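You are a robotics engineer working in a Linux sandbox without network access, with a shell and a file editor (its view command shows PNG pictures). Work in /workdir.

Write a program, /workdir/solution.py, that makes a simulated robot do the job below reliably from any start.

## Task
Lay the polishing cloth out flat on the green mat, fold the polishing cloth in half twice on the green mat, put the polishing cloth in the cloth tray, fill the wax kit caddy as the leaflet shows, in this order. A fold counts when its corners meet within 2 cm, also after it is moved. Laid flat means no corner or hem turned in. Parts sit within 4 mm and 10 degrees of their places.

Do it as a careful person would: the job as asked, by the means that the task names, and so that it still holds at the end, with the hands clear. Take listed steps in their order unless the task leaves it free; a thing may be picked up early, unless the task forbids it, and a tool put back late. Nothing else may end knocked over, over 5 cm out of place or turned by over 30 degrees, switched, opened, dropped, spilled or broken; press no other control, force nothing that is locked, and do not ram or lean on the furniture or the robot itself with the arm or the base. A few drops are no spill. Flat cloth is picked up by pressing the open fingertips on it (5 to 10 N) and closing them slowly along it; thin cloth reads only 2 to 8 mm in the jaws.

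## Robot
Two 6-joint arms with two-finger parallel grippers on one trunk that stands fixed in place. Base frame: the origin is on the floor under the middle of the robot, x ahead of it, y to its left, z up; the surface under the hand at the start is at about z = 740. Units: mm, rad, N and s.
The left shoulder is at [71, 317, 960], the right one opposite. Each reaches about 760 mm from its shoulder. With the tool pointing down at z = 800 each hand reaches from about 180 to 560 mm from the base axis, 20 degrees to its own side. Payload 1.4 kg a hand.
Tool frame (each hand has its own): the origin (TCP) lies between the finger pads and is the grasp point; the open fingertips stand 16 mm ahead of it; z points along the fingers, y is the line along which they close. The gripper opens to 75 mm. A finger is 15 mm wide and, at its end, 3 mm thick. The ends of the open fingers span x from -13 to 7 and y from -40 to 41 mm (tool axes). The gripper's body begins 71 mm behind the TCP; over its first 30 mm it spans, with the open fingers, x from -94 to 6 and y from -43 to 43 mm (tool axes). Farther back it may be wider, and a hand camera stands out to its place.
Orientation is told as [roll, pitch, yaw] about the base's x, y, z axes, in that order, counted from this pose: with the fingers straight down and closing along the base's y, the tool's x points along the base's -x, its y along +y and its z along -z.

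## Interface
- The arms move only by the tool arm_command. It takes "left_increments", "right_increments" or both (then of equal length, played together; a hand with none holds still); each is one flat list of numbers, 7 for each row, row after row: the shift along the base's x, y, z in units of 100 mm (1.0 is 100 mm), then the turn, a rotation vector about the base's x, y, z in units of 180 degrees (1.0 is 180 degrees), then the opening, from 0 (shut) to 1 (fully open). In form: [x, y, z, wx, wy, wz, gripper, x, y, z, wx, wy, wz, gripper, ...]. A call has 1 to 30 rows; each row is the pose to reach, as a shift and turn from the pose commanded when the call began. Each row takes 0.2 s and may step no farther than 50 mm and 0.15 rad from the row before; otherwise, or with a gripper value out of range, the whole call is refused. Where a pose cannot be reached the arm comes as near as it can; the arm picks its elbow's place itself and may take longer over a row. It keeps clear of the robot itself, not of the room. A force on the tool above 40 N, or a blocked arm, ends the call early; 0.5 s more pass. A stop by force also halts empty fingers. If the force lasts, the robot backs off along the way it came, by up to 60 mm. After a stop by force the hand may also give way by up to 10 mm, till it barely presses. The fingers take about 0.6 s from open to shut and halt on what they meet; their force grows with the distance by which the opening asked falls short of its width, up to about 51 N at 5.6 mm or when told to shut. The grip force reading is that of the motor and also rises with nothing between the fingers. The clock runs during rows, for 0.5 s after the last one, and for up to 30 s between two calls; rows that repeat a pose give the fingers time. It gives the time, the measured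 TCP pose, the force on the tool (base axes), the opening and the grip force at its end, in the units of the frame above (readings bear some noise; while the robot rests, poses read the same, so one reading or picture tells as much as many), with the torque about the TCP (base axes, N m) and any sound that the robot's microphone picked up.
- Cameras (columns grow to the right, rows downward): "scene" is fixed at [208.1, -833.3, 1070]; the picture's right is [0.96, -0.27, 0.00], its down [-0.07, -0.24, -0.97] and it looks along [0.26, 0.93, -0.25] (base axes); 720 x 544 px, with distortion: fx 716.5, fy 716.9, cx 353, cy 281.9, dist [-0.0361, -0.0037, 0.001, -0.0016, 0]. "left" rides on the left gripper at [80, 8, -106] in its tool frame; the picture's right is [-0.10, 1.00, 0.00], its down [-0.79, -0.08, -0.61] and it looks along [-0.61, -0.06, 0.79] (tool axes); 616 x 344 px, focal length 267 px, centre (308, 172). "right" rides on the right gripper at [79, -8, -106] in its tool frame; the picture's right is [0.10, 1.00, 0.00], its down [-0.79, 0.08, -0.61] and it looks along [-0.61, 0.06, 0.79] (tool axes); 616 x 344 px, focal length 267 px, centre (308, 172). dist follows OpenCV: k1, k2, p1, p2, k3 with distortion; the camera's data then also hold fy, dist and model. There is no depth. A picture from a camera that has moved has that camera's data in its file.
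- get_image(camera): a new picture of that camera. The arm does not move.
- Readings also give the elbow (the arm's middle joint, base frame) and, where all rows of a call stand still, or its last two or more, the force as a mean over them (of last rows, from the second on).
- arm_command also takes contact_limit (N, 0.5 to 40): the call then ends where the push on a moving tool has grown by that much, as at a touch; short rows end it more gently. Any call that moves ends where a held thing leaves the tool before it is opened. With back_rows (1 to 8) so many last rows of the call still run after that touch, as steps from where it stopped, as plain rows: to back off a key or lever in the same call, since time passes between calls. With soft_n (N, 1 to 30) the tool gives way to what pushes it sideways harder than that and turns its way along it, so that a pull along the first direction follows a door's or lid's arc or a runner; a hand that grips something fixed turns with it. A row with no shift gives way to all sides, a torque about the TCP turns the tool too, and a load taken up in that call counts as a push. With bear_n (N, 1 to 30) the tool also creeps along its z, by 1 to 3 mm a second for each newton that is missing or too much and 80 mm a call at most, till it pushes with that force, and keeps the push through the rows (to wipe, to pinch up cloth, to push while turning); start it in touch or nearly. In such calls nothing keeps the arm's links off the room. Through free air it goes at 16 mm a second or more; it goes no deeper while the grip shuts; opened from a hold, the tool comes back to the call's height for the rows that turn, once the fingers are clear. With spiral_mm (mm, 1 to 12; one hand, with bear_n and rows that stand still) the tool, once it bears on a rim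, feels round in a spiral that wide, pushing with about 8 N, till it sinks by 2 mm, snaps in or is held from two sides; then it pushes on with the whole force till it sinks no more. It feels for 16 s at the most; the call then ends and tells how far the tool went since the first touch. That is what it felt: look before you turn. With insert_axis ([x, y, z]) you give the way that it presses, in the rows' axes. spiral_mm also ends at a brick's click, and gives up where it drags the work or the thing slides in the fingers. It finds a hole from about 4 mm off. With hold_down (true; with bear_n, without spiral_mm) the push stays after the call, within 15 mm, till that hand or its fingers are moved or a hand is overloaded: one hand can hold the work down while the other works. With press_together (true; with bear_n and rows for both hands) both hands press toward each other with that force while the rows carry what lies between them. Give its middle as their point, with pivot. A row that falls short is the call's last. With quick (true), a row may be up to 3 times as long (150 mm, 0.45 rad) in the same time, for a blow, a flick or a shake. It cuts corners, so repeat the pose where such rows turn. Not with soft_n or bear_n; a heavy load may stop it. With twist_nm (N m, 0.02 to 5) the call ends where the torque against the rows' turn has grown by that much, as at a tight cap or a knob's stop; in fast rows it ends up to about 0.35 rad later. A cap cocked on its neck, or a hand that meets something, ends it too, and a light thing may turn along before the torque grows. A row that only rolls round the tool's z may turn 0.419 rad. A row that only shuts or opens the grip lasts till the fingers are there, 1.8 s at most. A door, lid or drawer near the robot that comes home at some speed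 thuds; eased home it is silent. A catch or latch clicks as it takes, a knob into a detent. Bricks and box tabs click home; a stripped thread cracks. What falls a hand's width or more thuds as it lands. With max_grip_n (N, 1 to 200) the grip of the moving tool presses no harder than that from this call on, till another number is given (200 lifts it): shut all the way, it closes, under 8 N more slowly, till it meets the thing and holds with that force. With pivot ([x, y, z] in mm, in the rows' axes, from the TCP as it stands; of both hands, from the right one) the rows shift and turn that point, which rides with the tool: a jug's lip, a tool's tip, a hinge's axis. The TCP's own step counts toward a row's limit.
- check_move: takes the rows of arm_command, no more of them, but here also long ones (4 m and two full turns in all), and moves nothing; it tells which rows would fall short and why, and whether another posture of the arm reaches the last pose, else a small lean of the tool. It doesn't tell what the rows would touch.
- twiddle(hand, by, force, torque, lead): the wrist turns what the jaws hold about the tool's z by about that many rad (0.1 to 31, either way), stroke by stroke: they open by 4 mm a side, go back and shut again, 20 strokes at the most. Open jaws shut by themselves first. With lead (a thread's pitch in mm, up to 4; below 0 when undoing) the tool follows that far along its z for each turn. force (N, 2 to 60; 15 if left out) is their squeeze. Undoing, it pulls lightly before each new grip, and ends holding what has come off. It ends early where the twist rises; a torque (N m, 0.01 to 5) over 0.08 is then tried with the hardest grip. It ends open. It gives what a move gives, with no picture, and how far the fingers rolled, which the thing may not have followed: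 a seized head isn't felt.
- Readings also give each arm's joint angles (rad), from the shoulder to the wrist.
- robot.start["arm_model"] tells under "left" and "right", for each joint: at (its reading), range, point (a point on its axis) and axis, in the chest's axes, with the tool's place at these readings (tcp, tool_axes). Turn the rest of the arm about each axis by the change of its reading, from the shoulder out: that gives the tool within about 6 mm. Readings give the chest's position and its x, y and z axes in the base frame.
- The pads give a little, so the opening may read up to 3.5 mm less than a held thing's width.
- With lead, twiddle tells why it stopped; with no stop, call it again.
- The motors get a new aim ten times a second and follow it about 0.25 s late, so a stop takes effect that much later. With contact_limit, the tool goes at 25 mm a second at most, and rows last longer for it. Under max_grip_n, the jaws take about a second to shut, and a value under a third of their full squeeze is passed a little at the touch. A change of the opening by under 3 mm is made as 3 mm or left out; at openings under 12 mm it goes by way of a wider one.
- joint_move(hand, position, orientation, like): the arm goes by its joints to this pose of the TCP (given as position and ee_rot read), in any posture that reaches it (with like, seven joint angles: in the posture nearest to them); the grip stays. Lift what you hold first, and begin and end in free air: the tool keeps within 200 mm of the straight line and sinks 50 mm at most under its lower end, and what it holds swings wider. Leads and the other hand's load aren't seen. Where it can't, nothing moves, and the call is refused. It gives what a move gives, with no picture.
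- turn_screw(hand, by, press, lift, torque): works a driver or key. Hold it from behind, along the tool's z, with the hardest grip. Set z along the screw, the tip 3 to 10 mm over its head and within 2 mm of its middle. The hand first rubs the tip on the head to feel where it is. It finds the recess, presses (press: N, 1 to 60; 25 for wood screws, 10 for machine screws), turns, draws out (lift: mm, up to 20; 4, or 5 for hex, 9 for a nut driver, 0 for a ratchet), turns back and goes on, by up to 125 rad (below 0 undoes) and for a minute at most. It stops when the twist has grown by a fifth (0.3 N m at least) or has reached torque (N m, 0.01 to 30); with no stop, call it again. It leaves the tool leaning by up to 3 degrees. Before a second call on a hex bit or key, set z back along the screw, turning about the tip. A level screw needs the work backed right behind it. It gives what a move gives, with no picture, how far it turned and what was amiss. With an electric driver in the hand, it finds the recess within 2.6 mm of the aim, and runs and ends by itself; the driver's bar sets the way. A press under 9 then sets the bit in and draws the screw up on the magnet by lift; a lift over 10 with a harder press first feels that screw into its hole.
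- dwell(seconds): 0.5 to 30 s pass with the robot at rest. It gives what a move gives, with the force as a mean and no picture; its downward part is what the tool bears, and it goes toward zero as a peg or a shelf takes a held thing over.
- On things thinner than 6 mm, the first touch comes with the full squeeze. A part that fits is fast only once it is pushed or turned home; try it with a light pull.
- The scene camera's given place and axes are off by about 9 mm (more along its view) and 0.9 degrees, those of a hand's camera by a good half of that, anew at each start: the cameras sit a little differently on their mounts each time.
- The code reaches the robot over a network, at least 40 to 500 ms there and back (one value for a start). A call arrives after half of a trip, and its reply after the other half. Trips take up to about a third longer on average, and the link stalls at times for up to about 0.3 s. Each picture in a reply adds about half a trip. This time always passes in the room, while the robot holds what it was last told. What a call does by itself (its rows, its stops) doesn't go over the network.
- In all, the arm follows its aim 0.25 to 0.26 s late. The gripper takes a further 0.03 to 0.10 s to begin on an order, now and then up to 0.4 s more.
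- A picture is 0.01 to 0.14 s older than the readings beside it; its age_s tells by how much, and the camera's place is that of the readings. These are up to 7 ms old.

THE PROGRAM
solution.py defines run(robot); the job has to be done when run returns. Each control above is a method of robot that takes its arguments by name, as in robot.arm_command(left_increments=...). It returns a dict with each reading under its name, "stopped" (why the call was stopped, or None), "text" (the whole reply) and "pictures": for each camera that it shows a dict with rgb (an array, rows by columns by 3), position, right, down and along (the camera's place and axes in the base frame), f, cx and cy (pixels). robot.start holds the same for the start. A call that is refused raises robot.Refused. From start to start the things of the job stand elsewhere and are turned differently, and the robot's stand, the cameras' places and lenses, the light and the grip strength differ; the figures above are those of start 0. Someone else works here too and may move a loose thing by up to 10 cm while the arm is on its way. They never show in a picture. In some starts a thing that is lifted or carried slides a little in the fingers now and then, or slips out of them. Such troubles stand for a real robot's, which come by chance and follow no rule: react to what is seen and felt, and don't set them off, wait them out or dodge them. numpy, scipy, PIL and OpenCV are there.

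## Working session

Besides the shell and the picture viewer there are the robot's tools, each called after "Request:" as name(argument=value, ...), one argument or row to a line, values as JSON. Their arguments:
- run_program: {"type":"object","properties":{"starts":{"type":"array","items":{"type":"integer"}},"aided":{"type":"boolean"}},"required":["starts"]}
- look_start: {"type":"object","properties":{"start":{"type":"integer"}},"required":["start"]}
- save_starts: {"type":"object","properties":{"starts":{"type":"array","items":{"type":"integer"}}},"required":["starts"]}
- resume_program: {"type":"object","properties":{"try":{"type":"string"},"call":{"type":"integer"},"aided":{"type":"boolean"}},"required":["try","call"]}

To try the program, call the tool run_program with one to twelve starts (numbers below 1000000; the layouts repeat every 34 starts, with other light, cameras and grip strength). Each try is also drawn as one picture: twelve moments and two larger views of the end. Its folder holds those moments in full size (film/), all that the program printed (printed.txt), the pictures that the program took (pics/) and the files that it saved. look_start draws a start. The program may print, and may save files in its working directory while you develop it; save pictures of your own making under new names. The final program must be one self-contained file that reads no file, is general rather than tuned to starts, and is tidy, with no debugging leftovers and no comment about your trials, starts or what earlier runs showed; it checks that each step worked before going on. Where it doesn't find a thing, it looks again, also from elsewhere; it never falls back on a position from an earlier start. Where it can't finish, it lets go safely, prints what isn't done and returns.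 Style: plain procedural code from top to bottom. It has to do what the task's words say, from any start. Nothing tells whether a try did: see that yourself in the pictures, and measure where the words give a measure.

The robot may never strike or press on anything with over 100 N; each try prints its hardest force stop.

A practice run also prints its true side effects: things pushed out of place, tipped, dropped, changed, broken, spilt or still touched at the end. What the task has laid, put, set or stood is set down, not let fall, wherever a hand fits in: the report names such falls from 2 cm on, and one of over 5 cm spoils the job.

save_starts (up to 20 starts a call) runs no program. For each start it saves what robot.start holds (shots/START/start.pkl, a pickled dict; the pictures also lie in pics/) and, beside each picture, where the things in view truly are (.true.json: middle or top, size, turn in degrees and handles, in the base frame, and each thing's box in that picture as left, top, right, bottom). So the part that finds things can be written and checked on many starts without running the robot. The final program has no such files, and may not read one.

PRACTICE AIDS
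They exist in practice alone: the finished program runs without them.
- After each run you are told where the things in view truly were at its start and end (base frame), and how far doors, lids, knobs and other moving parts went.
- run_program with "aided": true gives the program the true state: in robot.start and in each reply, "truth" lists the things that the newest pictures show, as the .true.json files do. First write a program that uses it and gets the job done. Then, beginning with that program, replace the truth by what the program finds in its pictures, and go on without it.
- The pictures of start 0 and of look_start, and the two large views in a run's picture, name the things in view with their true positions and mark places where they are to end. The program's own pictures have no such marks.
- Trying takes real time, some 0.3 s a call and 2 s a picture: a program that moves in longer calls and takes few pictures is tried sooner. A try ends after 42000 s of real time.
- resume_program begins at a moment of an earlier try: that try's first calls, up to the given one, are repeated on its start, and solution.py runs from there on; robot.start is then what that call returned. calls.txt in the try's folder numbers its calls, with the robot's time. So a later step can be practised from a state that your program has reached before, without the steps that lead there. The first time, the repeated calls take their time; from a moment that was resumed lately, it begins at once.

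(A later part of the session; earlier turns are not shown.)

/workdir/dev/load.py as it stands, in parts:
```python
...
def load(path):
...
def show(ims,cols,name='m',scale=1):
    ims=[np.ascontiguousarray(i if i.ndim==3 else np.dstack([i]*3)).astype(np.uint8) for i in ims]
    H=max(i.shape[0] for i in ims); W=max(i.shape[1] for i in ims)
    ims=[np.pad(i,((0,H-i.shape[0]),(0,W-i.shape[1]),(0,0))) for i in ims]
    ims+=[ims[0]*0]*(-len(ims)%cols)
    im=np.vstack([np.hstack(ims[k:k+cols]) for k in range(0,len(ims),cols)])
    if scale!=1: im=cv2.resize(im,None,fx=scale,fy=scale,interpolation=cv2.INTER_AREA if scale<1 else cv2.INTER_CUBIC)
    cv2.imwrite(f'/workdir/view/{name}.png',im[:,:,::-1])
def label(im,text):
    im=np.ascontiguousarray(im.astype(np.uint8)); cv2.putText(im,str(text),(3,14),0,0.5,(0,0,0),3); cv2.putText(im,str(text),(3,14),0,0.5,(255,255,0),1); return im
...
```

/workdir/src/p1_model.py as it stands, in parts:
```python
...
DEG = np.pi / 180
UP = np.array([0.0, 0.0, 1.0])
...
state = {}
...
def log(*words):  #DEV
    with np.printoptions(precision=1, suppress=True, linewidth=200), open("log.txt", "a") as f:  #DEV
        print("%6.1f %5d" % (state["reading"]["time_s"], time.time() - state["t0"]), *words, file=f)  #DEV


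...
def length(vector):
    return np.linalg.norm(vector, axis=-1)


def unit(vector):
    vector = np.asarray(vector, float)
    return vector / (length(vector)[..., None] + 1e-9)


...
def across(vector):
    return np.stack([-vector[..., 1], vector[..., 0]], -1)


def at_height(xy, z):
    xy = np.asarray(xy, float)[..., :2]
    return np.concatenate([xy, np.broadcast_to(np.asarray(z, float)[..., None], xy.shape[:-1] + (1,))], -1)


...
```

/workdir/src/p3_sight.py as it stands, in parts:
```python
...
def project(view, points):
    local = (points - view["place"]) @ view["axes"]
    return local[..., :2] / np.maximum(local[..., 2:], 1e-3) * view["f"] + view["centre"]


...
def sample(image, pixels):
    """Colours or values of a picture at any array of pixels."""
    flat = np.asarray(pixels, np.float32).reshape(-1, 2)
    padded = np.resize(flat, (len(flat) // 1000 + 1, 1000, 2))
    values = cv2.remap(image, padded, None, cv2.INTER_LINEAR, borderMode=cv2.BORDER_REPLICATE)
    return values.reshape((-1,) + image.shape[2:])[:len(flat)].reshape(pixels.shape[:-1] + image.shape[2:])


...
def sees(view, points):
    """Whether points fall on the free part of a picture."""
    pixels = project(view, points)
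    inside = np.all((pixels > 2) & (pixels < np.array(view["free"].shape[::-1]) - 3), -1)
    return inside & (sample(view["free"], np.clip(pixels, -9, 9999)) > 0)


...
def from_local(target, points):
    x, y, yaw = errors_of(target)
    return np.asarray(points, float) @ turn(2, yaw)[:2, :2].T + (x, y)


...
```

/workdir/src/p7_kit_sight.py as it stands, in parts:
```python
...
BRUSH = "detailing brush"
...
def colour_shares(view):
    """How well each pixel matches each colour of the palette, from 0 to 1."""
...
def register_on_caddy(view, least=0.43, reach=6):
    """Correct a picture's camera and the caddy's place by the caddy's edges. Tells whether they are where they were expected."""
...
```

Request:
run_program(
  starts=[68,79,87,96,97,71,104,107,109,112,116,122],
  aided=true,
)

```text
start 68: the program ran to its end; ended at 317 s after 178 calls; force stops 0; side effects: none; picture: runs/036_start68/film.png
truly, at the start (base frame, mm): polishing cloth middle [389.0, 99.0, 767.0], its own corners [[392.0, 162.0, 744.0], [471.0, 117.0, 750.0], [313.0, 26.0, 744.0], [366.0, 171.0, 752.0]], 24% lying open; green mat top [440.0, 100.0, 743.0], turned -90.0 degrees; tray top [440.0, -255.0, 744.0], turned -90.0 degrees; wax kit caddy middle [607.0, 544.0, 755.0], turned 47.0 degrees; polish bottle middle [419.0, 408.0, 797.0], turned 140.0 degrees; glass rinse bottle middle [284.0, 472.0, 795.0], turned 106.0 degrees; tire gel bottle middle [330.0, 388.0, 790.0], turned 35.0 degrees; detailing brush middle [695.0, 348.0, 806.0], turned -95.0 degrees; car wax tin middle [353.0, 685.0, 763.0], turned -129.0 degrees; buffing pad middle [408.0, 509.0, 767.0], turned -121.0 degrees; waxing pad middle [514.0, 367.0, 767.0], turned -111.0 degrees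; cloth tray middle [440.0, -255.0, 754.0], turned -90.0 degrees
truly, at the end (base frame, mm): polishing cloth middle [389.0, 99.0, 767.0], its own corners [[392.0, 162.0, 744.0], [471.0, 117.0, 750.0], [313.0, 26.0, 744.0], [366.0, 171.0, 752.0]], 24% lying open; green mat top [440.0, 100.0, 743.0], turned -90.0 degrees; tray top [440.0, -255.0, 744.0], turned -90.0 degrees; wax kit caddy middle [605.0, 541.0, 755.0], turned 48.0 degrees; polish bottle middle [419.0, 408.0, 797.0], turned 140.0 degrees; glass rinse bottle middle [284.0, 472.0, 795.0], turned 106.0 degrees; tire gel bottle middle [605.0, 590.0, 798.0], turned 35.0 degrees; detailing brush middle [618.0, 625.0, 806.0], turned -74.0 degrees; car wax tin middle [353.0, 685.0, 763.0], turned -129.0 degrees; buffing pad middle [408.0, 509.0, 767.0], turned -121.0 degrees; waxing pad middle [514.0, 367.0, 767.0], turned -111.0 degrees; drying block middle [692.0, 348.0, 755.0], turned -95.0 degrees; cloth tray middle [440.0, -255.0, 754.0], turned -90.0 degrees
the detailing brush is not in the caddy

start 79: the program ran to its end; ended at 264 s after 143 calls; force stops 0; side effects: none; picture: runs/036_start79/film.png
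truly, at the start (base frame, mm): polishing cloth middle [399.0, 140.0, 761.0], its own corners [[448.0, 189.0, 744.0], [494.0, 111.0, 754.0], [309.0, 128.0, 744.0], [421.0, 206.0, 755.0]], 28% lying open; green mat top [390.0, 100.0, 743.0], turned -90.0 degrees; tray top [390.0, -255.0, 744.0], turned -90.0 degrees; wax kit caddy middle [564.0, 542.0, 755.0], turned 125.0 degrees; polish bottle middle [287.0, 448.0, 797.0], turned -11.0 degrees; glass rinse bottle middle [485.0, 368.0, 795.0], turned 6.0 degrees; tire gel bottle middle [326.0, 585.0, 790.0], turned -135.0 degrees; detailing brush middle [624.0, 311.0, 806.0], turned -63.0 degrees; car wax tin middle [255.0, 365.0, 763.0], turned 3.0 degrees; buffing pad middle [357.0, 509.0, 767.0], turned 172.0 degrees; waxing pad middle [397.0, 376.0, 767.0], turned 150.0 degrees; cloth tray middle [390.0, -255.0, 754.0], turned -90.0 degrees; drying block middle [624.0, 311.0, 755.0], turned -63.0 degrees
truly, at the end (base frame, mm): polishing cloth middle [399.0, 140.0, 761.0], its own corners [[448.0, 189.0, 744.0], [494.0, 111.0, 754.0], [309.0, 128.0, 744.0], [421.0, 206.0, 755.0]], 28% lying open; tray top [390.0, -255.0, 744.0], turned -90.0 degrees; wax kit caddy middle [562.0, 543.0, 755.0], turned 125.0 degrees; polish bottle middle [287.0, 448.0, 797.0], turned -11.0 degrees; glass rinse bottle middle [485.0, 368.0, 795.0], turned 6.0 degrees; tire gel bottle middle [513.0, 555.0, 798.0], turned -156.0 degrees; detailing brush middle [487.0, 597.0, 810.0], turned 12.0 degrees; car wax tin middle [255.0, 365.0, 763.0], turned 3.0 degrees; buffing pad middle [357.0, 509.0, 767.0], turned 172.0 degrees; waxing pad middle [397.0, 376.0, 767.0], turned 150.0 degrees; cloth tray middle [390.0, -255.0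, 754.0], turned -90.0 degrees

start 87: the program ran to its end; ended at 322 s after 201 calls; force stops 0; side effects: none; picture: runs/036_start87/film.png
truly, at the start (base frame, mm): polishing cloth middle [452.0, 128.0, 762.0], its own corners [[452.0, 198.0, 744.0], [541.0, 162.0, 747.0], [368.0, 70.0, 744.0], [358.0, 188.0, 744.0]], 29% lying open; green mat top [440.0, 100.0, 743.0], turned -90.0 degrees; tray top [440.0, -255.0, 744.0], turned -90.0 degrees; wax kit caddy middle [583.0, 592.0, 755.0], turned -121.0 degrees; polish bottle middle [401.0, 608.0, 797.0], turned 17.0 degrees; glass rinse bottle middle [309.0, 662.0, 795.0], turned -104.0 degrees; tire gel bottle middle [588.0, 362.0, 790.0], turned 121.0 degrees; detailing brush middle [658.0, 344.0, 806.0], turned -98.0 degrees; car wax tin middle [349.0, 372.0, 763.0], turned -154.0 degrees; buffing pad middle [414.0, 499.0, 767.0], turned -99.0 degrees; waxing pad middle [444.0, 392.0, 767.0], turned -4.0 degrees; cloth tray middle [440.0, -255.0, 754.0], turned -90.0 degrees; drying block middle [658.0, 344.0, 755.0], turned -98.0 degrees
truly, at the end (base frame, mm): polishing cloth middle [452.0, 128.0, 762.0], its own corners [[452.0, 198.0, 744.0], [541.0, 162.0, 747.0], [368.0, 70.0, 744.0], [358.0, 188.0, 744.0]], 29% lying open; tray top [440.0, -255.0, 744.0], turned -90.0 degrees; wax kit caddy middle [581.0, 593.0, 755.0], turned -121.0 degrees; polish bottle middle [401.0, 608.0, 797.0], turned 17.0 degrees; glass rinse bottle middle [309.0, 662.0, 795.0], turned -104.0 degrees; tire gel bottle middle [589.0, 547.0, 798.0], turned 134.0 degrees; detailing brush middle [561.0, 503.0, 810.0], turned -88.0 degrees; car wax tin middle [349.0, 372.0, 763.0], turned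 -154.0 degrees; buffing pad middle [414.0, 499.0, 767.0], turned -99.0 degrees; waxing pad middle [444.0, 392.0, 767.0], turned -4.0 degrees; cloth tray middle [440.0, -255.0, 754.0], turned -90.0 degrees

start 96: the program ran to its end; ended at 240 s after 139 calls; force stops 0; side effects: none; picture: runs/036_start96/film.png
truly, at the start (base frame, mm): polishing cloth middle [367.0, -160.0, 763.0], its own corners [[386.0, -94.0, 744.0], [462.0, -149.0, 750.0], [279.0, -209.0, 746.0], [366.0, -76.0, 747.0]], 26% lying open; green mat top [440.0, -150.0, 743.0], turned -90.0 degrees; tray top [440.0, -505.0, 744.0], turned -90.0 degrees; wax kit caddy middle [541.0, 253.0, 755.0], turned -87.0 degrees; polish bottle middle [396.0, 166.0, 797.0], turned 30.0 degrees; glass rinse bottle middle [327.0, 278.0, 795.0], turned -47.0 degrees; tire gel bottle middle [486.0, 89.0, 790.0], turned -18.0 degrees; detailing brush middle [741.0, 53.0, 806.0], turned -118.0 degrees; car wax tin middle [318.0, 190.0, 763.0], turned -89.0 degrees; buffing pad middle [406.0, 325.0, 767.0], turned 119.0 degrees; waxing pad middle [418.0, 409.0, 767.0], turned -165.0 degrees; cloth tray middle [440.0, -505.0, 754.0], turned -90.0 degrees
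truly, at the end (base frame, mm): polishing cloth middle [367.0, -160.0, 763.0], its own corners [[386.0, -94.0, 744.0], [462.0, -149.0, 750.0], [279.0, -209.0, 746.0], [366.0, -76.0, 747.0]], 26% lying open; green mat top [440.0, -150.0, 743.0], turned -90.0 degrees; tray top [440.0, -505.0, 744.0], turned -90.0 degrees; wax kit caddy middle [541.0, 254.0, 755.0], turned -86.0 degrees; polish bottle middle [396.0, 166.0, 797.0], turned 30.0 degrees; glass rinse bottle middle [327.0, 278.0, 795.0], turned -47.0 degrees; tire gel bottle middle [571.0, 219.0, 798.0], turned 8.0 degrees; detailing brush middle [575.0, 167.0, 810.0], turned -93.0 degrees; car wax tin middle [318.0, 190.0, 763.0], turned -89.0 degrees; buffing pad middle [406.0, 325.0, 767.0], turned 119.0 degrees; waxing pad middle [418.0, 409.0, 767.0], turned -165.0 degrees; cloth tray middle [440.0, -505.0, 754.0], turned -90.0 degrees

start 97: the program ran to its end; ended at 284 s after 193 calls; force stops 0; side effects: none; picture: runs/036_start97/film.png
truly, at the start (base frame, mm): polishing cloth middle [460.0, -52.0, 764.0], its own corners [[498.0, 6.0, 744.0], [552.0, -74.0, 750.0], [367.0, -65.0, 744.0], [481.0, 21.0, 744.0]], 27% lying open; green mat top [490.0, -100.0, 743.0], turned -90.0 degrees; tray top [490.0, -455.0, 744.0], turned -90.0 degrees; wax kit caddy middle [646.0, 349.0, 755.0], turned 66.0 degrees; polish bottle middle [439.0, 196.0, 797.0], turned 44.0 degrees; glass rinse bottle middle [480.0, 382.0, 795.0], turned -78.0 degrees; tire gel bottle middle [587.0, 149.0, 790.0], turned -45.0 degrees; detailing brush middle [719.0, 105.0, 806.0], turned -82.0 degrees; car wax tin middle [362.0, 192.0, 763.0], turned -95.0 degrees; buffing pad middle [382.0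, 375.0, 767.0], turned -82.0 degrees; waxing pad middle [347.0, 298.0, 767.0], turned -36.0 degrees; cloth tray middle [490.0, -455.0, 754.0], turned -90.0 degrees; drying block middle [720.0, 105.0, 755.0], turned -82.0 degrees
truly, at the end (base frame, mm): polishing cloth middle [460.0, -52.0, 764.0], its own corners [[498.0, 6.0, 744.0], [552.0, -74.0, 750.0], [367.0, -65.0, 744.0], [481.0, 21.0, 744.0]], 27% lying open; tray top [490.0, -455.0, 744.0], turned -90.0 degrees; wax kit caddy middle [643.0, 349.0, 755.0], turned 67.0 degrees; polish bottle middle [439.0, 196.0, 797.0], turned 44.0 degrees; glass rinse bottle middle [480.0, 382.0, 795.0], turned -78.0 degrees; tire gel bottle middle [629.0, 396.0, 798.0], turned -37.0 degrees; detailing brush middle [651.0, 442.0, 810.0], turned 41.0 degrees; car wax tin middle [362.0, 192.0, 763.0], turned -95.0 degrees; buffing pad middle [382.0, 375.0, 767.0], turned -82.0 degrees; waxing pad middle [347.0, 298.0, 767.0], turned -36.0 degrees; cloth tray middle [490.0, -455.0, 754.0], turned -90.0 degrees

start 71: the program ran to its end; ended at 511 s after 251 calls; force stops 0; side effects: none; picture: runs/036_start71/film.png
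truly, at the start (base frame, mm): polishing cloth middle [461.0, 136.0, 765.0], its own corners [[501.0, 185.0, 744.0], [548.0, 113.0, 752.0], [355.0, 112.0, 744.0], [479.0, 203.0, 761.0]], 25% lying open; green mat top [440.0, 150.0, 743.0], turned -90.0 degrees; tray top [440.0, -205.0, 744.0], turned -90.0 degrees; wax kit caddy middle [543.0, 599.0, 755.0], turned 85.0 degrees; polish bottle middle [718.0, 475.0, 797.0], turned -14.0 degrees; glass rinse bottle middle [418.0, 590.0, 795.0], turned -120.0 degrees; tire gel bottle middle [524.0, 403.0, 790.0], turned 97.0 degrees; detailing brush middle [611.0, 412.0, 806.0], turned -85.0 degrees; car wax tin middle [282.0, 429.0, 763.0], turned -79.0 degrees; buffing pad middle [313.0, 587.0, 767.0], turned 23.0 degrees; waxing pad middle [310.0, 513.0, 767.0], turned -75.0 degrees; cloth tray middle [440.0, -205.0, 754.0], turned -90.0 degrees
truly, at the end (base frame, mm): polishing cloth middle [461.0, 136.0, 765.0], its own corners [[501.0, 185.0, 744.0], [548.0, 113.0, 752.0], [355.0, 112.0, 744.0], [479.0, 203.0, 761.0]], 25% lying open; green mat top [440.0, 150.0, 743.0], turned -90.0 degrees; tray top [440.0, -205.0, 744.0], turned -90.0 degrees; wax kit caddy middle [543.0, 598.0, 755.0], turned 85.0 degrees; polish bottle middle [718.0, 475.0, 797.0], turned -14.0 degrees; glass rinse bottle middle [418.0, 590.0, 795.0], turned -120.0 degrees; tire gel bottle middle [514.0, 637.0, 798.0], turned 124.0 degrees; detailing brush middle [513.0, 684.0, 811.0], turned 63.0 degrees; car wax tin middle [282.0, 429.0, 763.0], turned -79.0 degrees; buffing pad middle [313.0, 587.0, 767.0], turned 23.0 degrees; waxing pad middle [310.0, 513.0, 767.0], turned -75.0 degrees; cloth tray middle [440.0, -205.0, 754.0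], turned -90.0 degrees

start 104: the program ran to its end; ended at 194 s after 117 calls; force stops 0; side effects: none; picture: runs/036_start104/film.png
truly, at the start (base frame, mm): polishing cloth middle [360.0, 182.0, 764.0], its own corners [[393.0, 230.0, 744.0], [458.0, 163.0, 760.0], [283.0, 141.0, 744.0], [343.0, 256.0, 744.0]], 27% lying open; green mat top [340.0, 150.0, 743.0], turned -90.0 degrees; tray top [340.0, -205.0, 744.0], turned -90.0 degrees; wax kit caddy middle [515.0, 562.0, 755.0], turned -155.0 degrees; polish bottle middle [380.0, 406.0, 797.0], turned 110.0 degrees; glass rinse bottle middle [315.0, 476.0, 795.0], turned -69.0 degrees; tire gel bottle middle [331.0, 599.0, 790.0], turned -42.0 degrees; detailing brush middle [576.0, 393.0, 806.0], turned -101.0 degrees; car wax tin middle [240.0, 410.0, 763.0], turned -86.0 degrees; buffing pad middle [251.0, 607.0, 767.0], turned 155.0 degrees; waxing pad middle [205.0, 516.0, 767.0], turned -77.0 degrees; cloth tray middle [340.0, -205.0, 754.0], turned -90.0 degrees; drying block middle [576.0, 393.0, 755.0], turned -101.0 degrees; leaflet middle [665.0, 89.0, 873.0], turned -93.0 degrees
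truly, at the end (base frame, mm): polishing cloth middle [360.0, 182.0, 764.0], its own corners [[393.0, 230.0, 744.0], [458.0, 163.0, 760.0], [283.0, 141.0, 744.0], [343.0, 256.0, 744.0]], 27% lying open; green mat top [340.0, 150.0, 743.0], turned -90.0 degrees; tray top [340.0, -205.0, 744.0], turned -90.0 degrees; wax kit caddy middle [515.0, 562.0, 755.0], turned -156.0 degrees; polish bottle middle [380.0, 406.0, 797.0], turned 110.0 degrees; glass rinse bottle middle [315.0, 476.0, 795.0], turned -69.0 degrees; tire gel bottle middle [491.0, 518.0, 798.0], turned -62.0 degrees; detailing brush middle [444.0, 496.0, 810.0], turned -82.0 degrees; car wax tin middle [240.0, 410.0, 763.0], turned -86.0 degrees; buffing pad middle [251.0, 607.0, 767.0], turned 155.0 degrees; waxing pad middle [205.0, 516.0, 767.0], turned -77.0 degrees; cloth tray middle [340.0, -205.0, 754.0], turned -90.0 degrees

start 107: the program ran to its end; ended at 199 s after 118 calls; force stops 0; side effects: none; picture: runs/036_start107/film.png
truly, at the start (base frame, mm): polishing cloth middle [392.0, 108.0, 764.0], its own corners [[403.0, 176.0, 746.0], [485.0, 132.0, 750.0], [333.0, 54.0, 744.0], [378.0, 186.0, 746.0]], 26% lying open; green mat top [390.0, 100.0, 743.0], turned -90.0 degrees; tray top [390.0, -255.0, 744.0], turned -90.0 degrees; wax kit caddy middle [490.0, 491.0, 755.0], turned -90.0 degrees; polish bottle middle [371.0, 427.0, 797.0], turned -96.0 degrees; glass rinse bottle middle [369.0, 361.0, 795.0], turned 114.0 degrees; tire gel bottle middle [314.0, 484.0, 790.0], turned -84.0 degrees; detailing brush middle [652.0, 375.0, 806.0], turned -98.0 degrees; car wax tin middle [276.0, 388.0, 763.0], turned 148.0 degrees; buffing pad middle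 [371.0, 590.0, 767.0], turned 158.0 degrees; waxing pad middle [286.0, 560.0, 767.0], turned -135.0 degrees; cloth tray middle [390.0, -255.0, 754.0], turned -90.0 degrees; drying block middle [652.0, 375.0, 755.0], turned -98.0 degrees
truly, at the end (base frame, mm): polishing cloth middle [392.0, 108.0, 764.0], its own corners [[403.0, 176.0, 746.0], [485.0, 132.0, 750.0], [333.0, 54.0, 744.0], [378.0, 186.0, 746.0]], 26% lying open; green mat top [390.0, 100.0, 743.0], turned -90.0 degrees; tray top [390.0, -255.0, 744.0], turned -90.0 degrees; wax kit caddy middle [490.0, 491.0, 755.0], turned -90.0 degrees; polish bottle middle [371.0, 427.0, 797.0], turned -96.0 degrees; glass rinse bottle middle [369.0, 361.0, 795.0], turned 114.0 degrees; tire gel bottle middle [518.0, 450.0, 798.0], turned -99.0 degrees; detailing brush middle [519.0, 402.0, 810.0], turned -131.0 degrees; car wax tin middle [276.0, 388.0, 763.0], turned 148.0 degrees; buffing pad middle [371.0, 590.0, 767.0], turned 158.0 degrees; waxing pad middle [286.0, 560.0, 767.0], turned -135.0 degrees; cloth tray middle [390.0, -255.0, 754.0], turned -90.0 degrees

start 109: the program ran to its end; ended at 191 s after 119 calls; force stops 0; side effects: none; picture: runs/036_start109/film.png
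truly, at the start (base frame, mm): polishing cloth middle [418.0, 170.0, 760.0], its own corners [[464.0, 241.0, 744.0], [524.0, 157.0, 772.0], [326.0, 135.0, 744.0], [382.0, 237.0, 744.0]], 24% lying open; green mat top [440.0, 150.0, 743.0], turned -90.0 degrees; tray top [440.0, -205.0, 744.0], turned -90.0 degrees; wax kit caddy middle [528.0, 525.0, 755.0], turned -98.0 degrees; polish bottle middle [676.0, 562.0, 797.0], turned 71.0 degrees; glass rinse bottle middle [393.0, 539.0, 795.0], turned -167.0 degrees; tire gel bottle middle [262.0, 670.0, 790.0], turned 96.0 degrees; detailing brush middle [689.0, 409.0, 806.0], turned -112.0 degrees; car wax tin middle [319.0, 425.0, 763.0], turned 47.0 degrees; buffing pad middle [323.0, 620.0, 767.0], turned 86.0 degrees; waxing pad middle [313.0, 508.0, 767.0], turned -93.0 degrees; cloth tray middle [440.0, -205.0, 754.0], turned -90.0 degrees
truly, at the end (base frame, mm): polishing cloth middle [418.0, 170.0, 760.0], its own corners [[464.0, 241.0, 744.0], [524.0, 157.0, 772.0], [326.0, 135.0, 744.0], [382.0, 237.0, 744.0]], 24% lying open; tray top [440.0, -205.0, 744.0], turned -90.0 degrees; wax kit caddy middle [527.0, 525.0, 755.0], turned -98.0 degrees; polish bottle middle [676.0, 562.0, 797.0], turned 71.0 degrees; glass rinse bottle middle [393.0, 539.0, 795.0], turned -167.0 degrees; tire gel bottle middle [549.0, 481.0, 798.0], turned 58.0 degrees; detailing brush middle [543.0, 432.0, 810.0], turned -114.0 degrees; car wax tin middle [319.0, 425.0, 763.0], turned 47.0 degrees; buffing pad middle [323.0, 620.0, 767.0], turned 86.0 degrees; waxing pad middle [313.0, 508.0, 767.0], turned -93.0 degrees

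start 112: the program ran to its end; ended at 259 s after 126 calls; force stops 0; side effects: none; picture: runs/036_start112/film.png
truly, at the start (base frame, mm): polishing cloth middle [424.0, 66.0, 761.0], its own corners [[438.0, 130.0, 744.0], [518.0, 83.0, 748.0], [351.0, 13.0, 744.0], [393.0, 153.0, 744.0]], 28% lying open; tray top [440.0, -305.0, 744.0], turned -90.0 degrees; wax kit caddy middle [633.0, 466.0, 755.0], turned -18.0 degrees; polish bottle middle [436.0, 462.0, 797.0], turned 162.0 degrees; glass rinse bottle middle [303.0, 419.0, 795.0], turned -113.0 degrees; tire gel bottle middle [434.0, 331.0, 790.0], turned -18.0 degrees; detailing brush middle [603.0, 314.0, 806.0], turned -85.0 degrees; car wax tin middle [279.0, 341.0, 763.0], turned -95.0 degrees; buffing pad middle [344.0, 617.0, 767.0], turned -103.0 degrees; waxing pad middle [333.0, 511.0, 767.0], turned -42.0 degrees; cloth tray middle [440.0, -305.0, 754.0], turned -90.0 degrees
truly, at the end (base frame, mm): polishing cloth middle [424.0, 66.0, 761.0], its own corners [[438.0, 130.0, 744.0], [518.0, 83.0, 748.0], [351.0, 13.0, 744.0], [393.0, 153.0, 744.0]], 28% lying open; tray top [440.0, -305.0, 744.0], turned -90.0 degrees; wax kit caddy middle [636.0, 466.0, 755.0], turned -18.0 degrees; polish bottle middle [436.0, 462.0, 797.0], turned 162.0 degrees; glass rinse bottle middle [303.0, 419.0, 795.0], turned -113.0 degrees; tire gel bottle middle [684.0, 485.0, 798.0], turned -7.0 degrees; detailing brush middle [707.0, 456.0, 806.0], turned -75.0 degrees; car wax tin middle [279.0, 341.0, 763.0], turned -95.0 degrees; buffing pad middle [344.0, 617.0, 767.0], turned -103.0 degrees; waxing pad middle [333.0, 511.0, 767.0], turned -42.0 degrees; drying block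 middle [602.0, 314.0, 755.0], turned -85.0 degrees; cloth tray middle [440.0, -305.0, 754.0], turned -90.0 degrees
the detailing brush is not in the caddy

start 116: the program ran to its end; ended at 207 s after 125 calls; force stops 0; side effects: none; picture: runs/036_start116/film.png
truly, at the start (base frame, mm): polishing cloth middle [472.0, -82.0, 760.0], its own corners [[508.0, -21.0, 744.0], [577.0, -90.0, 755.0], [368.0, -129.0, 744.0], [440.0, -1.0, 744.0]], 27% lying open; green mat top [490.0, -100.0, 743.0], turned -90.0 degrees; tray top [490.0, -455.0, 744.0], turned -90.0 degrees; wax kit caddy middle [585.0, 317.0, 755.0], turned -170.0 degrees; polish bottle middle [451.0, 162.0, 797.0], turned 171.0 degrees; glass rinse bottle middle [400.0, 289.0, 795.0], turned 95.0 degrees; tire gel bottle middle [515.0, 482.0, 790.0], turned -141.0 degrees; detailing brush middle [722.0, 133.0, 806.0], turned -81.0 degrees; car wax tin middle [355.0, 222.0, 763.0], turned -86.0 degrees; buffing pad middle [322.0, 316.0, 767.0], turned 13.0 degrees; waxing pad middle [520.0, 165.0, 767.0], turned -172.0 degrees; cloth tray middle [490.0, -455.0, 754.0], turned -90.0 degrees
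truly, at the end (base frame, mm): polishing cloth middle [472.0, -82.0, 760.0], its own corners [[508.0, -21.0, 744.0], [577.0, -90.0, 755.0], [368.0, -129.0, 744.0], [440.0, -1.0, 744.0]], 27% lying open; tray top [490.0, -455.0, 744.0], turned -90.0 degrees; wax kit caddy middle [585.0, 317.0, 755.0], turned -170.0 degrees; polish bottle middle [451.0, 162.0, 797.0], turned 171.0 degrees; glass rinse bottle middle [400.0, 289.0, 795.0], turned 95.0 degrees; tire gel bottle middle [550.0, 281.0, 798.0], turned -167.0 degrees; detailing brush middle [501.0, 271.0, 810.0], turned -92.0 degrees; car wax tin middle [355.0, 222.0, 763.0], turned -86.0 degrees; buffing pad middle [322.0, 316.0, 767.0], turned 13.0 degrees; waxing pad middle [520.0, 165.0, 767.0], turned -172.0 degrees; cloth tray middle [490.0, -455.0, 754.0], turned -90.0 degrees

start 122: the program ran to its end; ended at 189 s after 128 calls; force stops 0; side effects: none; picture: runs/036_start122/film.png
truly, at the start (base frame, mm): polishing cloth middle [441.0, -142.0, 761.0], its own corners [[473.0, -82.0, 744.0], [537.0, -149.0, 750.0], [363.0, -154.0, 744.0], [430.0, -69.0, 757.0]], 25% lying open; green mat top [490.0, -100.0, 743.0], turned -90.0 degrees; tray top [490.0, -455.0, 744.0], turned -90.0 degrees; wax kit caddy middle [591.0, 258.0, 755.0], turned -88.0 degrees; polish bottle middle [477.0, 195.0, 797.0], turned -169.0 degrees; glass rinse bottle middle [406.0, 331.0, 795.0], turned -99.0 degrees; tire gel bottle middle [463.0, 261.0, 790.0], turned -7.0 degrees; detailing brush middle [748.0, 161.0, 806.0], turned -105.0 degrees; car wax tin middle [345.0, 177.0, 763.0], turned -85.0 degrees; buffing pad middle [473.0, 391.0, 767.0], turned -180.0 degrees; waxing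 pad middle [364.0, 258.0, 767.0], turned -56.0 degrees; cloth tray middle [490.0, -455.0, 754.0], turned -90.0 degrees
truly, at the end (base frame, mm): polishing cloth middle [441.0, -142.0, 761.0], its own corners [[473.0, -82.0, 744.0], [537.0, -149.0, 750.0], [363.0, -154.0, 744.0], [430.0, -69.0, 757.0]], 25% lying open; tray top [490.0, -455.0, 744.0], turned -90.0 degrees; wax kit caddy middle [589.0, 258.0, 755.0], turned -88.0 degrees; glass rinse bottle middle [406.0, 331.0, 795.0], turned -99.0 degrees; tire gel bottle middle [618.0, 221.0, 798.0], turned -15.0 degrees; detailing brush middle [626.0, 169.0, 810.0], turned -65.0 degrees; car wax tin middle [345.0, 177.0, 763.0], turned -85.0 degrees; buffing pad middle [473.0, 391.0, 767.0], turned -180.0 degrees; waxing pad middle [364.0, 258.0, 767.0], turned -56.0 degrees; cloth tray middle [490.0, -455.0, 754.0], turned -90.0 degrees
```

```bash
cd /workdir; cat > dev/brsum.py <<'EOF'
import sys,re
for s in sys.argv[2:]:
    print('==',s); out=''; started=False; wait=False
    for l in open(f'/workdir/runs/{sys.argv[1]}_start{s}/log.txt'):
        l=re.sub(r'\s+',' ',l.strip())
        if 'GRIP detail' in l: started=True; m=re.search(r"'tilt', (-?\d+), 'clear', (-?\d+)",l); g=f't{m[1]}c{m[2]}' if m else 'NONE'; out+=g+' '
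        if not started: continue
        if 'AGAIN' in l: out+='AGAIN '
        if 'SEEN' in l: out+='S'+re.search(r'match (\S+)',l)[1]+' '
        if 'GRIPPED' in l: out+='w'+re.search(r'width (\S+)',l)[1]+' '
        if 'SINK' in l: out+='.'
        if 'BALANCE' in l: out+=' B'+re.search(r'\[.*?\]',l)[0]; wait='then' in l; 
        if 'picture' in l and wait:
            out+=' '+(re.sub(r"[',]",'',l.split('BRUSH')[1]) if 'BRUSH' in l else '?'); wait=False
        if 'picture' in l and 'BRUSH' in l: last=re.sub(r"[',]",'',l.split('BRUSH')[1])
        if 'FAILED' in l: out+='FAILED '
        if 'leaning' in l: out+='L'+re.search(r'match (\S+)',l)[1]+' '
        if 'SEATED detail' in l and float(re.search(r'match (\S+)',l)[1])>.45 or 'FAILED' in l or 'leaning' in l and float(re.search(r'match (\S+)',l)[1])>.45:
            print('  ',l.split()[0],out,'=>',last if 'last' in dir() else ''); out=''
    print('  ',out)
EOF
python3 dev/brsum.py 036 68 79 87 96 97 71 104 107 109 112 116 122 | cut -c1-230
```

```text
== 68
   133.5 t56c36 S0.89 w23.4 ... B[-0.2 -2.4] B[0.4 3.1]  [2.2 1.4] [748.0 874.0] tilt 2) =>  [4.2 0.6] [748.0 873.0] tilt 0)
   196.9 AGAIN t56c25 S0.85 t56c32 S0.84 w23.0 ....... B[-11.1 3.3] B[ 0.8 -1.3]  [-0.8 -1.3] [747.0 874.0] tilt 5)L0.10 L0.64  =>  [-16.9 16.5] [744.0 868.0] tilt 29)
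   204.9 t55c14 S0.22 FAILED  =>  [-16.9 16.5] [744.0 868.0] tilt 29)
   230.9 L0.18 L0.07 L0.13 L0.01 L0.02 L0.00 L0.13 L0.37 L0.64  =>  [-16.9 16.5] [744.0 868.0] tilt 29)
   238.8 t55c16 S-0.01 FAILED  =>  [-16.9 16.5] [744.0 868.0] tilt 29)
   251.4 L0.39 L0.30 L0.17 L0.30 L0.38 L0.48  =>  [-16.9 16.5] [744.0 868.0] tilt 29)
   257.2 t55c10 S0.20 FAILED  =>  [-16.9 16.5] [744.0 868.0] tilt 29)
   263.5 L0.18 L0.23 L0.47  =>  [-16.9 16.5] [744.0 868.0] tilt 29)
   267.7 t55c15 S0.18 FAILED  =>  [-16.9 16.5] [744.0 868.0] tilt 29)
   297.0 L0.00 L0.31 L0.34 L0.32 L0.24 L0.00 L0.23 L0.63  =>  [-16.9 16.5] [744.0 868.0] tilt 29)
   301.1 t55c15 S0.09 FAILED  =>  [-16.9 16.5] [744.0 868.0] tilt 29)
   313.8 L0.00 L0.24 L0.31 L0.25 L0.60  =>  [-16.9 16.5] [744.0 868.0] tilt 29)
   317.3 t55c15 S0.40 FAILED  =>  [-16.9 16.5] [744.0 868.0] tilt 29)
   
== 79
   144.4 t35c45 S0.89 w22.2 ... B[1.1 0.2] B[ 0.2 -0.3]  [-0.3 6.3] [747.0 875.0] tilt 4)L0.82  =>  [-16.7 17.8] [743.0 869.0] tilt 29)
   182.1 t20c23 S0.86 w23.7 ... B[ 0.1 -1.5] B[ 0.3 -0.4]  [0.5 5.7] [747.0 874.0] tilt 4) =>  [-1.2 3.2] [748.0 873.0] tilt 0)
   184.7  =>  [-1.2 3.2] [748.0 873.0] tilt 0)
   222.3 AGAIN t21c14 S0.87 w22.9 ... B[-0. 0.3] B[-0.2 -0.2]  [-2.9 4.4] [748.0 873.0] tilt 1) =>  [-2.1 3.8] [748.0 873.0] tilt 0)
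   258.2 AGAIN t21c14 S0.87 w22.9 ... B[1.5 0.7] B[ 0.3 -0.9]  [-0.4 2.7] [748.0 874.0] tilt 2) =>  [-0.7 0.5] [748.0 873.0] tilt 0)
   260.7  =>  [-0.7 0.5] [748.0 873.0] tilt 0)
   
== 87
   117.8 t42c77 S0.89 w22.3 ... B[ 3.1 -2.4] B[1.4 0.6]  [2.2 -1.5] [747.0 875.0] tilt 8)L0.46  =>  [16.8 -16.0] [744.0 868.0] tilt 29)
   191.3 t28c55 S0.87 t28c42 S0.83 t27c29 S0.87 w22.1 ........... B[ 7.7 -5.6] B[ 0. -0.1]  [6.1 -6.1] [746.0 875.0] tilt 14)L0.25 L0.51  =>  [20.2 -19.8] [746.0 867.0] tilt 35)
   233.7 t28c59 S0.77 t27c45 S0.79 t27c27 S0.86 w22.6 ... B[-0.8 1.9] B[-0.3 1.1]  [7.5 -6.4] [751.0 879.0] tilt 5) =>  [7.5 -6.4] [747.0 875.0] tilt 6)
   287.0 AGAIN t28c21 S0.82 t28c31 S0.81 w22.9 t28c87 S0.88 w22.5 ... B[ 2. -1.2] B[-0.1 -0.3]  [0.8 -1.1] [748.0 874.0] tilt 2) =>  [-0.2 0.6] [748.0 873.0] tilt 0)
   318.3 AGAIN t28c21 S0.89 w22.6 ... B[ 1.2 -2.1] B[-0.7 0.1]  [1.3 -2.0] [748.0 874.0] tilt 2) =>  [-0.6 -0.8] [748.0 873.0] tilt 0)
   
== 96
   143.4 t62c40 S0.80 w22.3 ... B[-0.9 -0. ] B[-0.1 -0.2]  [1.3 -0.2] [748.0 874.0] tilt 2) =>  [-0.8 -2.0] [748.0 873.0] tilt 0)
   189.4 AGAIN t21c16 S0.86 w23.3 ... B[-1.9 -1.1] B[ 0.6 -0.4]  [2.0 -4.2] [748.0 874.0] tilt 2) =>  [3.3 -0.3] [748.0 873.0] tilt 0)
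   235.7 AGAIN t21c16 S0.86 t21c18 S0.87 w23.5 ... B[-1. -1.4] B[-0.2 0.7]  [0.1 -3.1] [748.0 874.0] tilt 2) =>  [1.2 -2.2] [748.0 873.0] tilt 0)
   
== 97
   113.1 t56c49 S0.88 w22.4 ... B[3.3 4.7] B[0.5 0.1]  [1.4 2.5] [747.0 875.0] tilt 6)L0.63  =>  [-16.5 16.6] [744.0 868.0] tilt 29)
   159.3 t42c15 S0.84 t41c14 S0.83 w22.8 .... B[-0.8 -3. ] B[-1. -0.1]  [3.4 -2.1] [748.0 875.0] tilt 5) =>  [3.6 2.4] [748.0 873.0] tilt 0)
   199.1 AGAIN t42c16 S0.88 t42c23 S0.88 w22.4 ... B[2.4 3.5] B[-1. -0.5]  [-2.7 1.9] [747.0 874.0] tilt 6)L0.70  =>  [-16.5 16.6] [743.0 869.0] tilt 29)
   245.6 t41c16 S0.85 t41c15 S0.82 t41c14 S0.87 w22.4 ... B[-2.2 -0.3] B[-0.4 1.8]  [-2.5 4.1] [748.0 875.0] tilt 2) =>  [-1.4 1.3] [748.0 873.0] tilt 0)
   280.9 AGAIN t42c16 S0.90 w22.8 ... B[-0.6 2.2] B[-0.8 0.7]  [-1.8 2.3] [747.0 874.0] tilt 3) =>  [0.7 -1.0] [748.0 873.0] tilt 0)
   
== 71
   151.4 t35c77 S0.89 w23.4 ... B[ 2. -0.5] B[ 1.4 -2.5]  [-0.1 -2.2] [748.0 874.0] tilt 2) =>  [2.1 -4.1] [748.0 873.0] tilt 0)
   202.7 AGAIN t35c21 S0.89 t42c22 S0.89 w23.8 ... B[4.2 0.4] B[ 2.1 -0.9]  [1.6 0.9] [747.0 874.0] tilt 5) =>  [3.1 -4.0] [748.0 873.0] tilt 0)
   207.4  =>  [3.1 -4.0] [748.0 873.0] tilt 0)
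   266.1 AGAIN t35c21 S0.89 t42c22 S0.89 w22.4 ... B[6.2 1.8] B[3.7 0.1]  [-2.4 1.6] [747.0 875.0] tilt 6)L0.64  =>  [-1.8 17.7] [745.0 873.0] tilt 21)
   321.5 t34c15 S0.85 w23.1 ... B[-2.8 2.6] B[ 0.4 -0.4]  [-3.4 1.5] [747.0 875.0] tilt 7)L0.77  =>  [-16.9 17.4] [743.0 869.0] tilt 29)
   380.2 t34c14 S0.88 w23.4 ... B[-3.6 4.9] B[-1. -0.]  [-2.6 3.6] [749.0 876.0] tilt 8)L0.77  =>  [-17.9 17.3] [744.0 868.0] tilt 29)
   437.7 t34c14 S0.88 w23.1 ... B[-4.1 4.6] B[-0.1 1.6]  [-3.7 4.5] [746.0 876.0] tilt 10)L0.79  =>  [-17.9 18.3] [743.0 870.0] tilt 30)
   501.2 t34c18 S0.87 w22.0 ..... B[ 2.4 -0.6] B[ 0.7 -0.6]  [-4.9 7.4] [748.0 876.0] tilt 6) =>  [-4.9 7.4] [747.0 875.0] tilt 6)
   505.8  =>  [-4.9 7.4] [747.0 875.0] tilt 6)
   
== 104
   122.7 t21c66 S0.87 w21.9 ... B[1.2 1.1] B[ 1. -1.]  [2.5 -1.3] [748.0 873.0] tilt 1) =>  [1.6 -0.9] [748.0 873.0] tilt 0)
   154.9 AGAIN t7c35 S0.80 w22.3 ... B[-0.1 -0.4] B[ 0.2 -0.1]  [3.7 1.4] [748.0 873.0] tilt 1) =>  [2.8 1.8] [748.0 873.0] tilt 0)
   157.1  =>  [2.8 1.8] [748.0 873.0] tilt 0)
   189.2 AGAIN t7c35 S0.82 w22.3 ... B[0.4 0.6] B[ 0.5 -0.1]  [3.3 0.5] [748.0 873.0] tilt 1) =>  [3.7 1.4] [748.0 873.0] tilt 0)
   191.6  =>  [3.7 1.4] [748.0 873.0] tilt 0)
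   
== 107
   127.5 t35c77 S0.89 w22.4 ... B[1.2 0. ] B[-0.7 1.3]  [2.0 -4.0] [749.0 875.0] tilt 3) =>  [2.0 -0.0] [748.0 873.0] tilt 0)
   160.3 AGAIN t14c16 S0.85 w23.5 ... B[1.8 0.3] B[-0.1 0.9]  [2.0 -4.0] [748.0 874.0] tilt 2) =>  [3.0 -2.0] [748.0 873.0] tilt 0)
   193.5 AGAIN t14c16 S0.83 w24.1 ... B[ 1. -0.9] B[ 0.1 -0.1]  [1.0 -3.0] [748.0 874.0] tilt 2) =>  [1.0 -1.0] [748.0 873.0] tilt 0)
   195.6  =>  [1.0 -1.0] [748.0 873.0] tilt 0)
   195.6  =>  [1.0 -1.0] [748.0 873.0] tilt 0)
   
== 109
   123.0 t49c69 S0.90 w23.5 ... B[ 2.7 -0. ] B[ 0. -0.1]  [0.0 -2.5] [747.0 874.0] tilt 4) =>  [-1.5 1.3] [748.0 873.0] tilt 0)
   154.7 AGAIN t21c15 S0.86 w23.5 ... B[0.9 0.2] B[ 0.3 -0.9]  [2.3 -4.2] [748.0 874.0] tilt 2) =>  [1.0 -2.3] [748.0 873.0] tilt 0)
   156.7  =>  [1.0 -2.3] [748.0 873.0] tilt 0)
   156.7  =>  [1.0 -2.3] [748.0 873.0] tilt 0)
   188.1 AGAIN t21c15 S0.87 w24.2 ... B[ 2.2 -1.2] B[ 0.7 -0.6]  [2.1 -3.2] [748.0 873.0] tilt 1) =>  [1.9 -1.2] [748.0 873.0] tilt 0)
   
== 112
   177.4 t62c75 S0.85 w23.7 ....... B[-8.5 -5.3] B[-0. 2.5]  [-3.0 -0.3] [747.0 875.0] tilt 7)L0.65  =>  [-17.4 -17.6] [744.0 868.0] tilt 29)
   184.5 t62c15 S0.27 FAILED  =>  [-17.4 -17.6] [744.0 868.0] tilt 29)
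   192.6 L0.65  =>  [-17.4 -17.6] [744.0 868.0] tilt 29)
   198.2 t62c14 S0.20 FAILED  =>  [-17.4 -17.6] [744.0 868.0] tilt 29)
   212.1 L0.36 L0.41 L0.39 L0.57  =>  [-17.4 -17.6] [744.0 868.0] tilt 29)
   220.1 t62c14 S0.23 FAILED  =>  [-17.4 -17.6] [744.0 868.0] tilt 29)
   226.7 L0.74  =>  [-17.4 -17.6] [744.0 868.0] tilt 29)
   232.9 t62c13 S0.15 FAILED  =>  [-17.4 -17.6] [744.0 868.0] tilt 29)
   239.7 L0.71  =>  [-17.4 -17.6] [744.0 868.0] tilt 29)
   245.3 t62c14 S0.16 FAILED  =>  [-17.4 -17.6] [744.0 868.0] tilt 29)
   252.2 L0.76  =>  [-17.4 -17.6] [744.0 868.0] tilt 29)
   258.0 t62c14 S0.17 FAILED  =>  [-17.4 -17.6] [744.0 868.0] tilt 29)
   
== 116
   140.1 t56c60 S0.89 w22.8 ... B[-0.7 -0. ] B[-0.4 0.6]  [1.6 -0.1] [748.0 874.0] tilt 3) =>  [3.2 -2.4] [748.0 873.0] tilt 0)
   170.8 AGAIN t7c33 S0.80 w23.8 ... B[0.6 1.2] B[0.6 0.1]  [4.3 -1.6] [748.0 873.0] tilt 1) =>  [3.5 -0.4] [748.0 873.0] tilt 0)
   201.9 AGAIN t7c33 S0.80 w24.0 ... B[0.1 1.4] B[-0.4 0. ]  [3.3 -1.4] [749.0 875.0] tilt 2) =>  [2.7 0.7] [748.0 873.0] tilt 0)
   203.8  =>  [2.7 0.7] [748.0 873.0] tilt 0)
   
== 122
   112.6 t62c25 S0.89 w23.0 ... B[-0.4 -1.2] B[-0.1 0.2]  [1.1 0.9] [748.0 874.0] tilt 2) =>  [1.2 2.9] [748.0 873.0] tilt 0)
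   149.3 AGAIN t35c14 S0.87 w22.7 ... B[2.7 1.5] B[1.8 0.7]  [-1.1 -5.0] [747.0 874.0] tilt 3) =>  [-3.0 -2.9] [748.0 873.0] tilt 0)
   184.9 AGAIN t35c14 S0.89 w23.7 ... B[2.2 1.2] B[1.8 2.6]  [1.1 0.9] [749.0 875.0] tilt 1) =>  [2.2 3.9] [748.0 873.0] tilt 0)
   
```

```bash
cd /workdir/dev; cat > t43.py <<'EOF'
from load import *
import re
S.log=lambda *w:None
rows=[];ims=[]
H=np.arange(24,128,2.0)
for s in (79,87,96,97,71,104,107,109,116,122):
    V=load(f'036_start{s}'); txt=open(f'/workdir/runs/036_start{s}/log.txt').read()
    for m in re.finditer(r"picture (\d+) left MB \d+ \('BRUSH', \[(\S+), (\S+)\], \[(\S+), (\S+)\], 'tilt', (\d+)",txt):
        if int(m[6])>0 or m[4]!='748.0': continue
        v=V[int(m[1])-1]
        if v['opening']<30: continue
        est=state['estimate'].copy(),state['doubt'].copy()
        state['doubt'][63:66,63:66]+=np.diag([9,9,.0003])
        state['parts'].pop(BRUSH,0)
        ok=register_on_caddy(v)
        xy=from_local('caddy',np.array([88+float(m[2]),30+float(m[3])])); state['estimate'],state['doubt']=est
        if not ok: continue
        d=length(at_height(xy,820)-v['place'])
        if d>260: continue
        side=at_height(across(unit(xy-v['place'][:2])),0); T=np.arange(-18,18.01,0.1)
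        P=at_height(xy,0)+(748+H)[:,None,None]*UP+T[None,:,None]*side
        ok=sees(v,P).all(1); sh=sample(colour_shares(v)['purple'],project(v,P)); rgb=sample(v['rgb'],project(v,P))
        w=sh.sum(1)*0.1/2; w[~ok]=np.nan
        el=np.arctan2(v['place'][2]-820,length(xy-v['place'][:2]))/DEG
        rows.append((el,w)); ims.append(label(cv2.resize(rgb[::-1],(144,416),interpolation=cv2.INTER_LINEAR),f'{s} {el:.0f}'))
        print(s,m[1],'d %.0f el %.0f'%(d,el),'c %.1f'%np.nanmean(((sh@T)/(sh.sum(1)+1e-6))[5:25]),w[::4].round(1))
print(H[::4]); show(ims[:22],11)
EOF
python3 t43.py 2>&1 | grep -v Warn
```

```text
79 33 d 200 el 55 c 1.1 [ 9.4  9.8  9.2  9.1  8.8  8.4  8.3  9.7 10.3  2.4  0.   0.   0. ]
79 35 d 218 el 52 c 1.1 [9.4 9.6 9.4 9.4 9.1 8.8 8.4 9.6 9.8 2.3 0.  0.  0. ]
79 40 d 192 el 54 c 0.7 [9.5 9.9 9.  9.2 9.  8.5 8.3 9.5 9.6 1.7 0.  0.  0. ]
79 41 d 213 el 52 c 0.9 [9.7 9.9 9.4 9.3 8.9 8.7 8.6 9.6 9.7 2.  0.  0.  0. ]
79 46 d 204 el 54 c 1.1 [9.5 9.1 9.3 9.2 8.8 8.5 8.1 9.5 9.9 1.6 0.  0.  0. ]
87 56 d 189 el 51 c 0.2 [nan nan nan 9.3 9.1 8.7 8.4 9.9 9.8 1.4 0.  0.  0. ]
87 57 d 210 el 46 c 0.4 [9.6 9.2 9.5 9.3 9.2 8.9 8.4 9.6 9.5 2.2 0.  0.  0. ]
87 62 d 192 el 50 c -0.0 [nan nan 9.3 9.5 9.1 8.8 8.7 9.8 9.4 2.2 0.  0.  0. ]
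97 38 d 207 el 33 c 1.0 [8.9 9.  9.1 9.2 8.8 8.4 7.9 8.9 9.2 8.4 0.  0.  0. ]
97 39 d 207 el 35 c 1.0 [nan nan 9.1 9.  8.9 8.5 8.1 9.1 9.3 6.4 0.  0.  0. ]
97 58 d 203 el 34 c 0.8 [8.9 8.8 9.1 9.4 9.  8.5 8.1 8.8 9.3 9.  0.  0.  0. ]
71 28 d 215 el 38 c 0.7 [8.9 9.2 9.  9.  8.6 8.4 7.9 8.9 9.2 5.7 0.  0.  0. ]
71 38 d 222 el 40 c 1.0 [8.8 9.  9.2 9.4 9.  8.5 8.  9.1 9.1 3.8 0.  0.  0. ]
71 39 d 207 el 33 c 1.2 [8.7 8.9 9.  9.2 8.8 8.4 8.  8.9 8.9 9.1 0.  0.  0. ]
104 25 d 195 el 55 c 0.7 [9.  9.4 9.2 9.3 9.1 8.5 8.3 9.5 9.3 1.4 0.  0.  0. ]
104 26 d 224 el 64 c 0.5 [9.2 9.7 9.2 9.  8.7 8.5 9.  9.2 3.3 0.  0.  0.  0. ]
104 31 d 207 el 66 c 0.3 [9.8 9.7 9.7 9.4 8.9 8.6 9.  9.5 2.7 0.  0.  0.  0. ]
104 33 d 224 el 64 c 0.7 [9.2 9.4 9.2 8.9 8.3 8.1 8.5 9.2 3.2 0.1 0.  0.  0. ]
104 38 d 206 el 65 c 0.6 [9.2 9.6 9.5 9.1 8.9 8.4 8.5 9.2 4.1 0.5 0.  0.  0. ]
107 28 d 229 el 59 c 1.0 [9.5 9.4 9.3 9.4 9.2 9.  8.7 9.  9.4 0.6 0.  0.  0. ]
107 33 d 209 el 59 c 0.9 [9.3 9.4 9.4 9.6 9.  8.5 8.3 9.1 9.1 1.  0.  0.  0. ]
107 34 d 224 el 60 c 0.6 [9.5 9.6 9.4 9.2 8.8 8.6 8.5 9.1 9.3 1.4 0.  0.  0. ]
107 39 d 209 el 61 c 0.4 [9.3 9.3 9.2 9.2 9.  8.4 8.3 9.1 9.1 0.6 0.  0.  0. ]
109 29 d 227 el 52 c -0.3 [9.3 9.5 9.4 9.6 9.4 8.9 7.9 9.1 9.1 0.7 0.  0.  0. ]
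109 34 d 202 el 54 c -0.5 [9.8 9.7 9.5 9.6 9.4 8.9 8.6 9.2 9.3 0.9 0.  0.  0. ]
109 36 d 224 el 53 c -0.4 [9.6 9.5 9.4 9.9 9.3 9.1 8.6 9.2 9.1 0.3 0.  0.  0. ]
109 41 d 203 el 55 c -0.1 [9.6 9.6 9.4 9.2 8.9 8.5 8.3 9.4 9.2 0.4 0.  0.  0. ]
116 29 d 159 el 36 c 3.0 [nan nan nan nan nan nan nan nan 9.8 8.1 0.  0.  0. ]
116 31 d 223 el 65 c 0.1 [9.  9.7 9.6 9.2 8.9 8.7 8.5 9.3 4.4 0.  0.  0.  0. ]
116 36 d 208 el 65 c 0.7 [8.9 9.5 9.3 9.1 9.  8.7 8.7 9.2 4.1 0.5 0.  0.  0. ]
116 37 d 216 el 65 c 0.7 [9.3 9.4 9.2 9.1 8.8 8.6 8.7 9.3 4.3 0.  0.  0.  0. ]
116 42 d 208 el 64 c 0.8 [9.3 9.4 9.3 9.1 8.8 8.6 8.6 9.4 4.3 0.3 0.  0.  0. ]
[ 24.  32.  40.  48.  56.  64.  72.  80.  88.  96. 104. 112. 120.]
```

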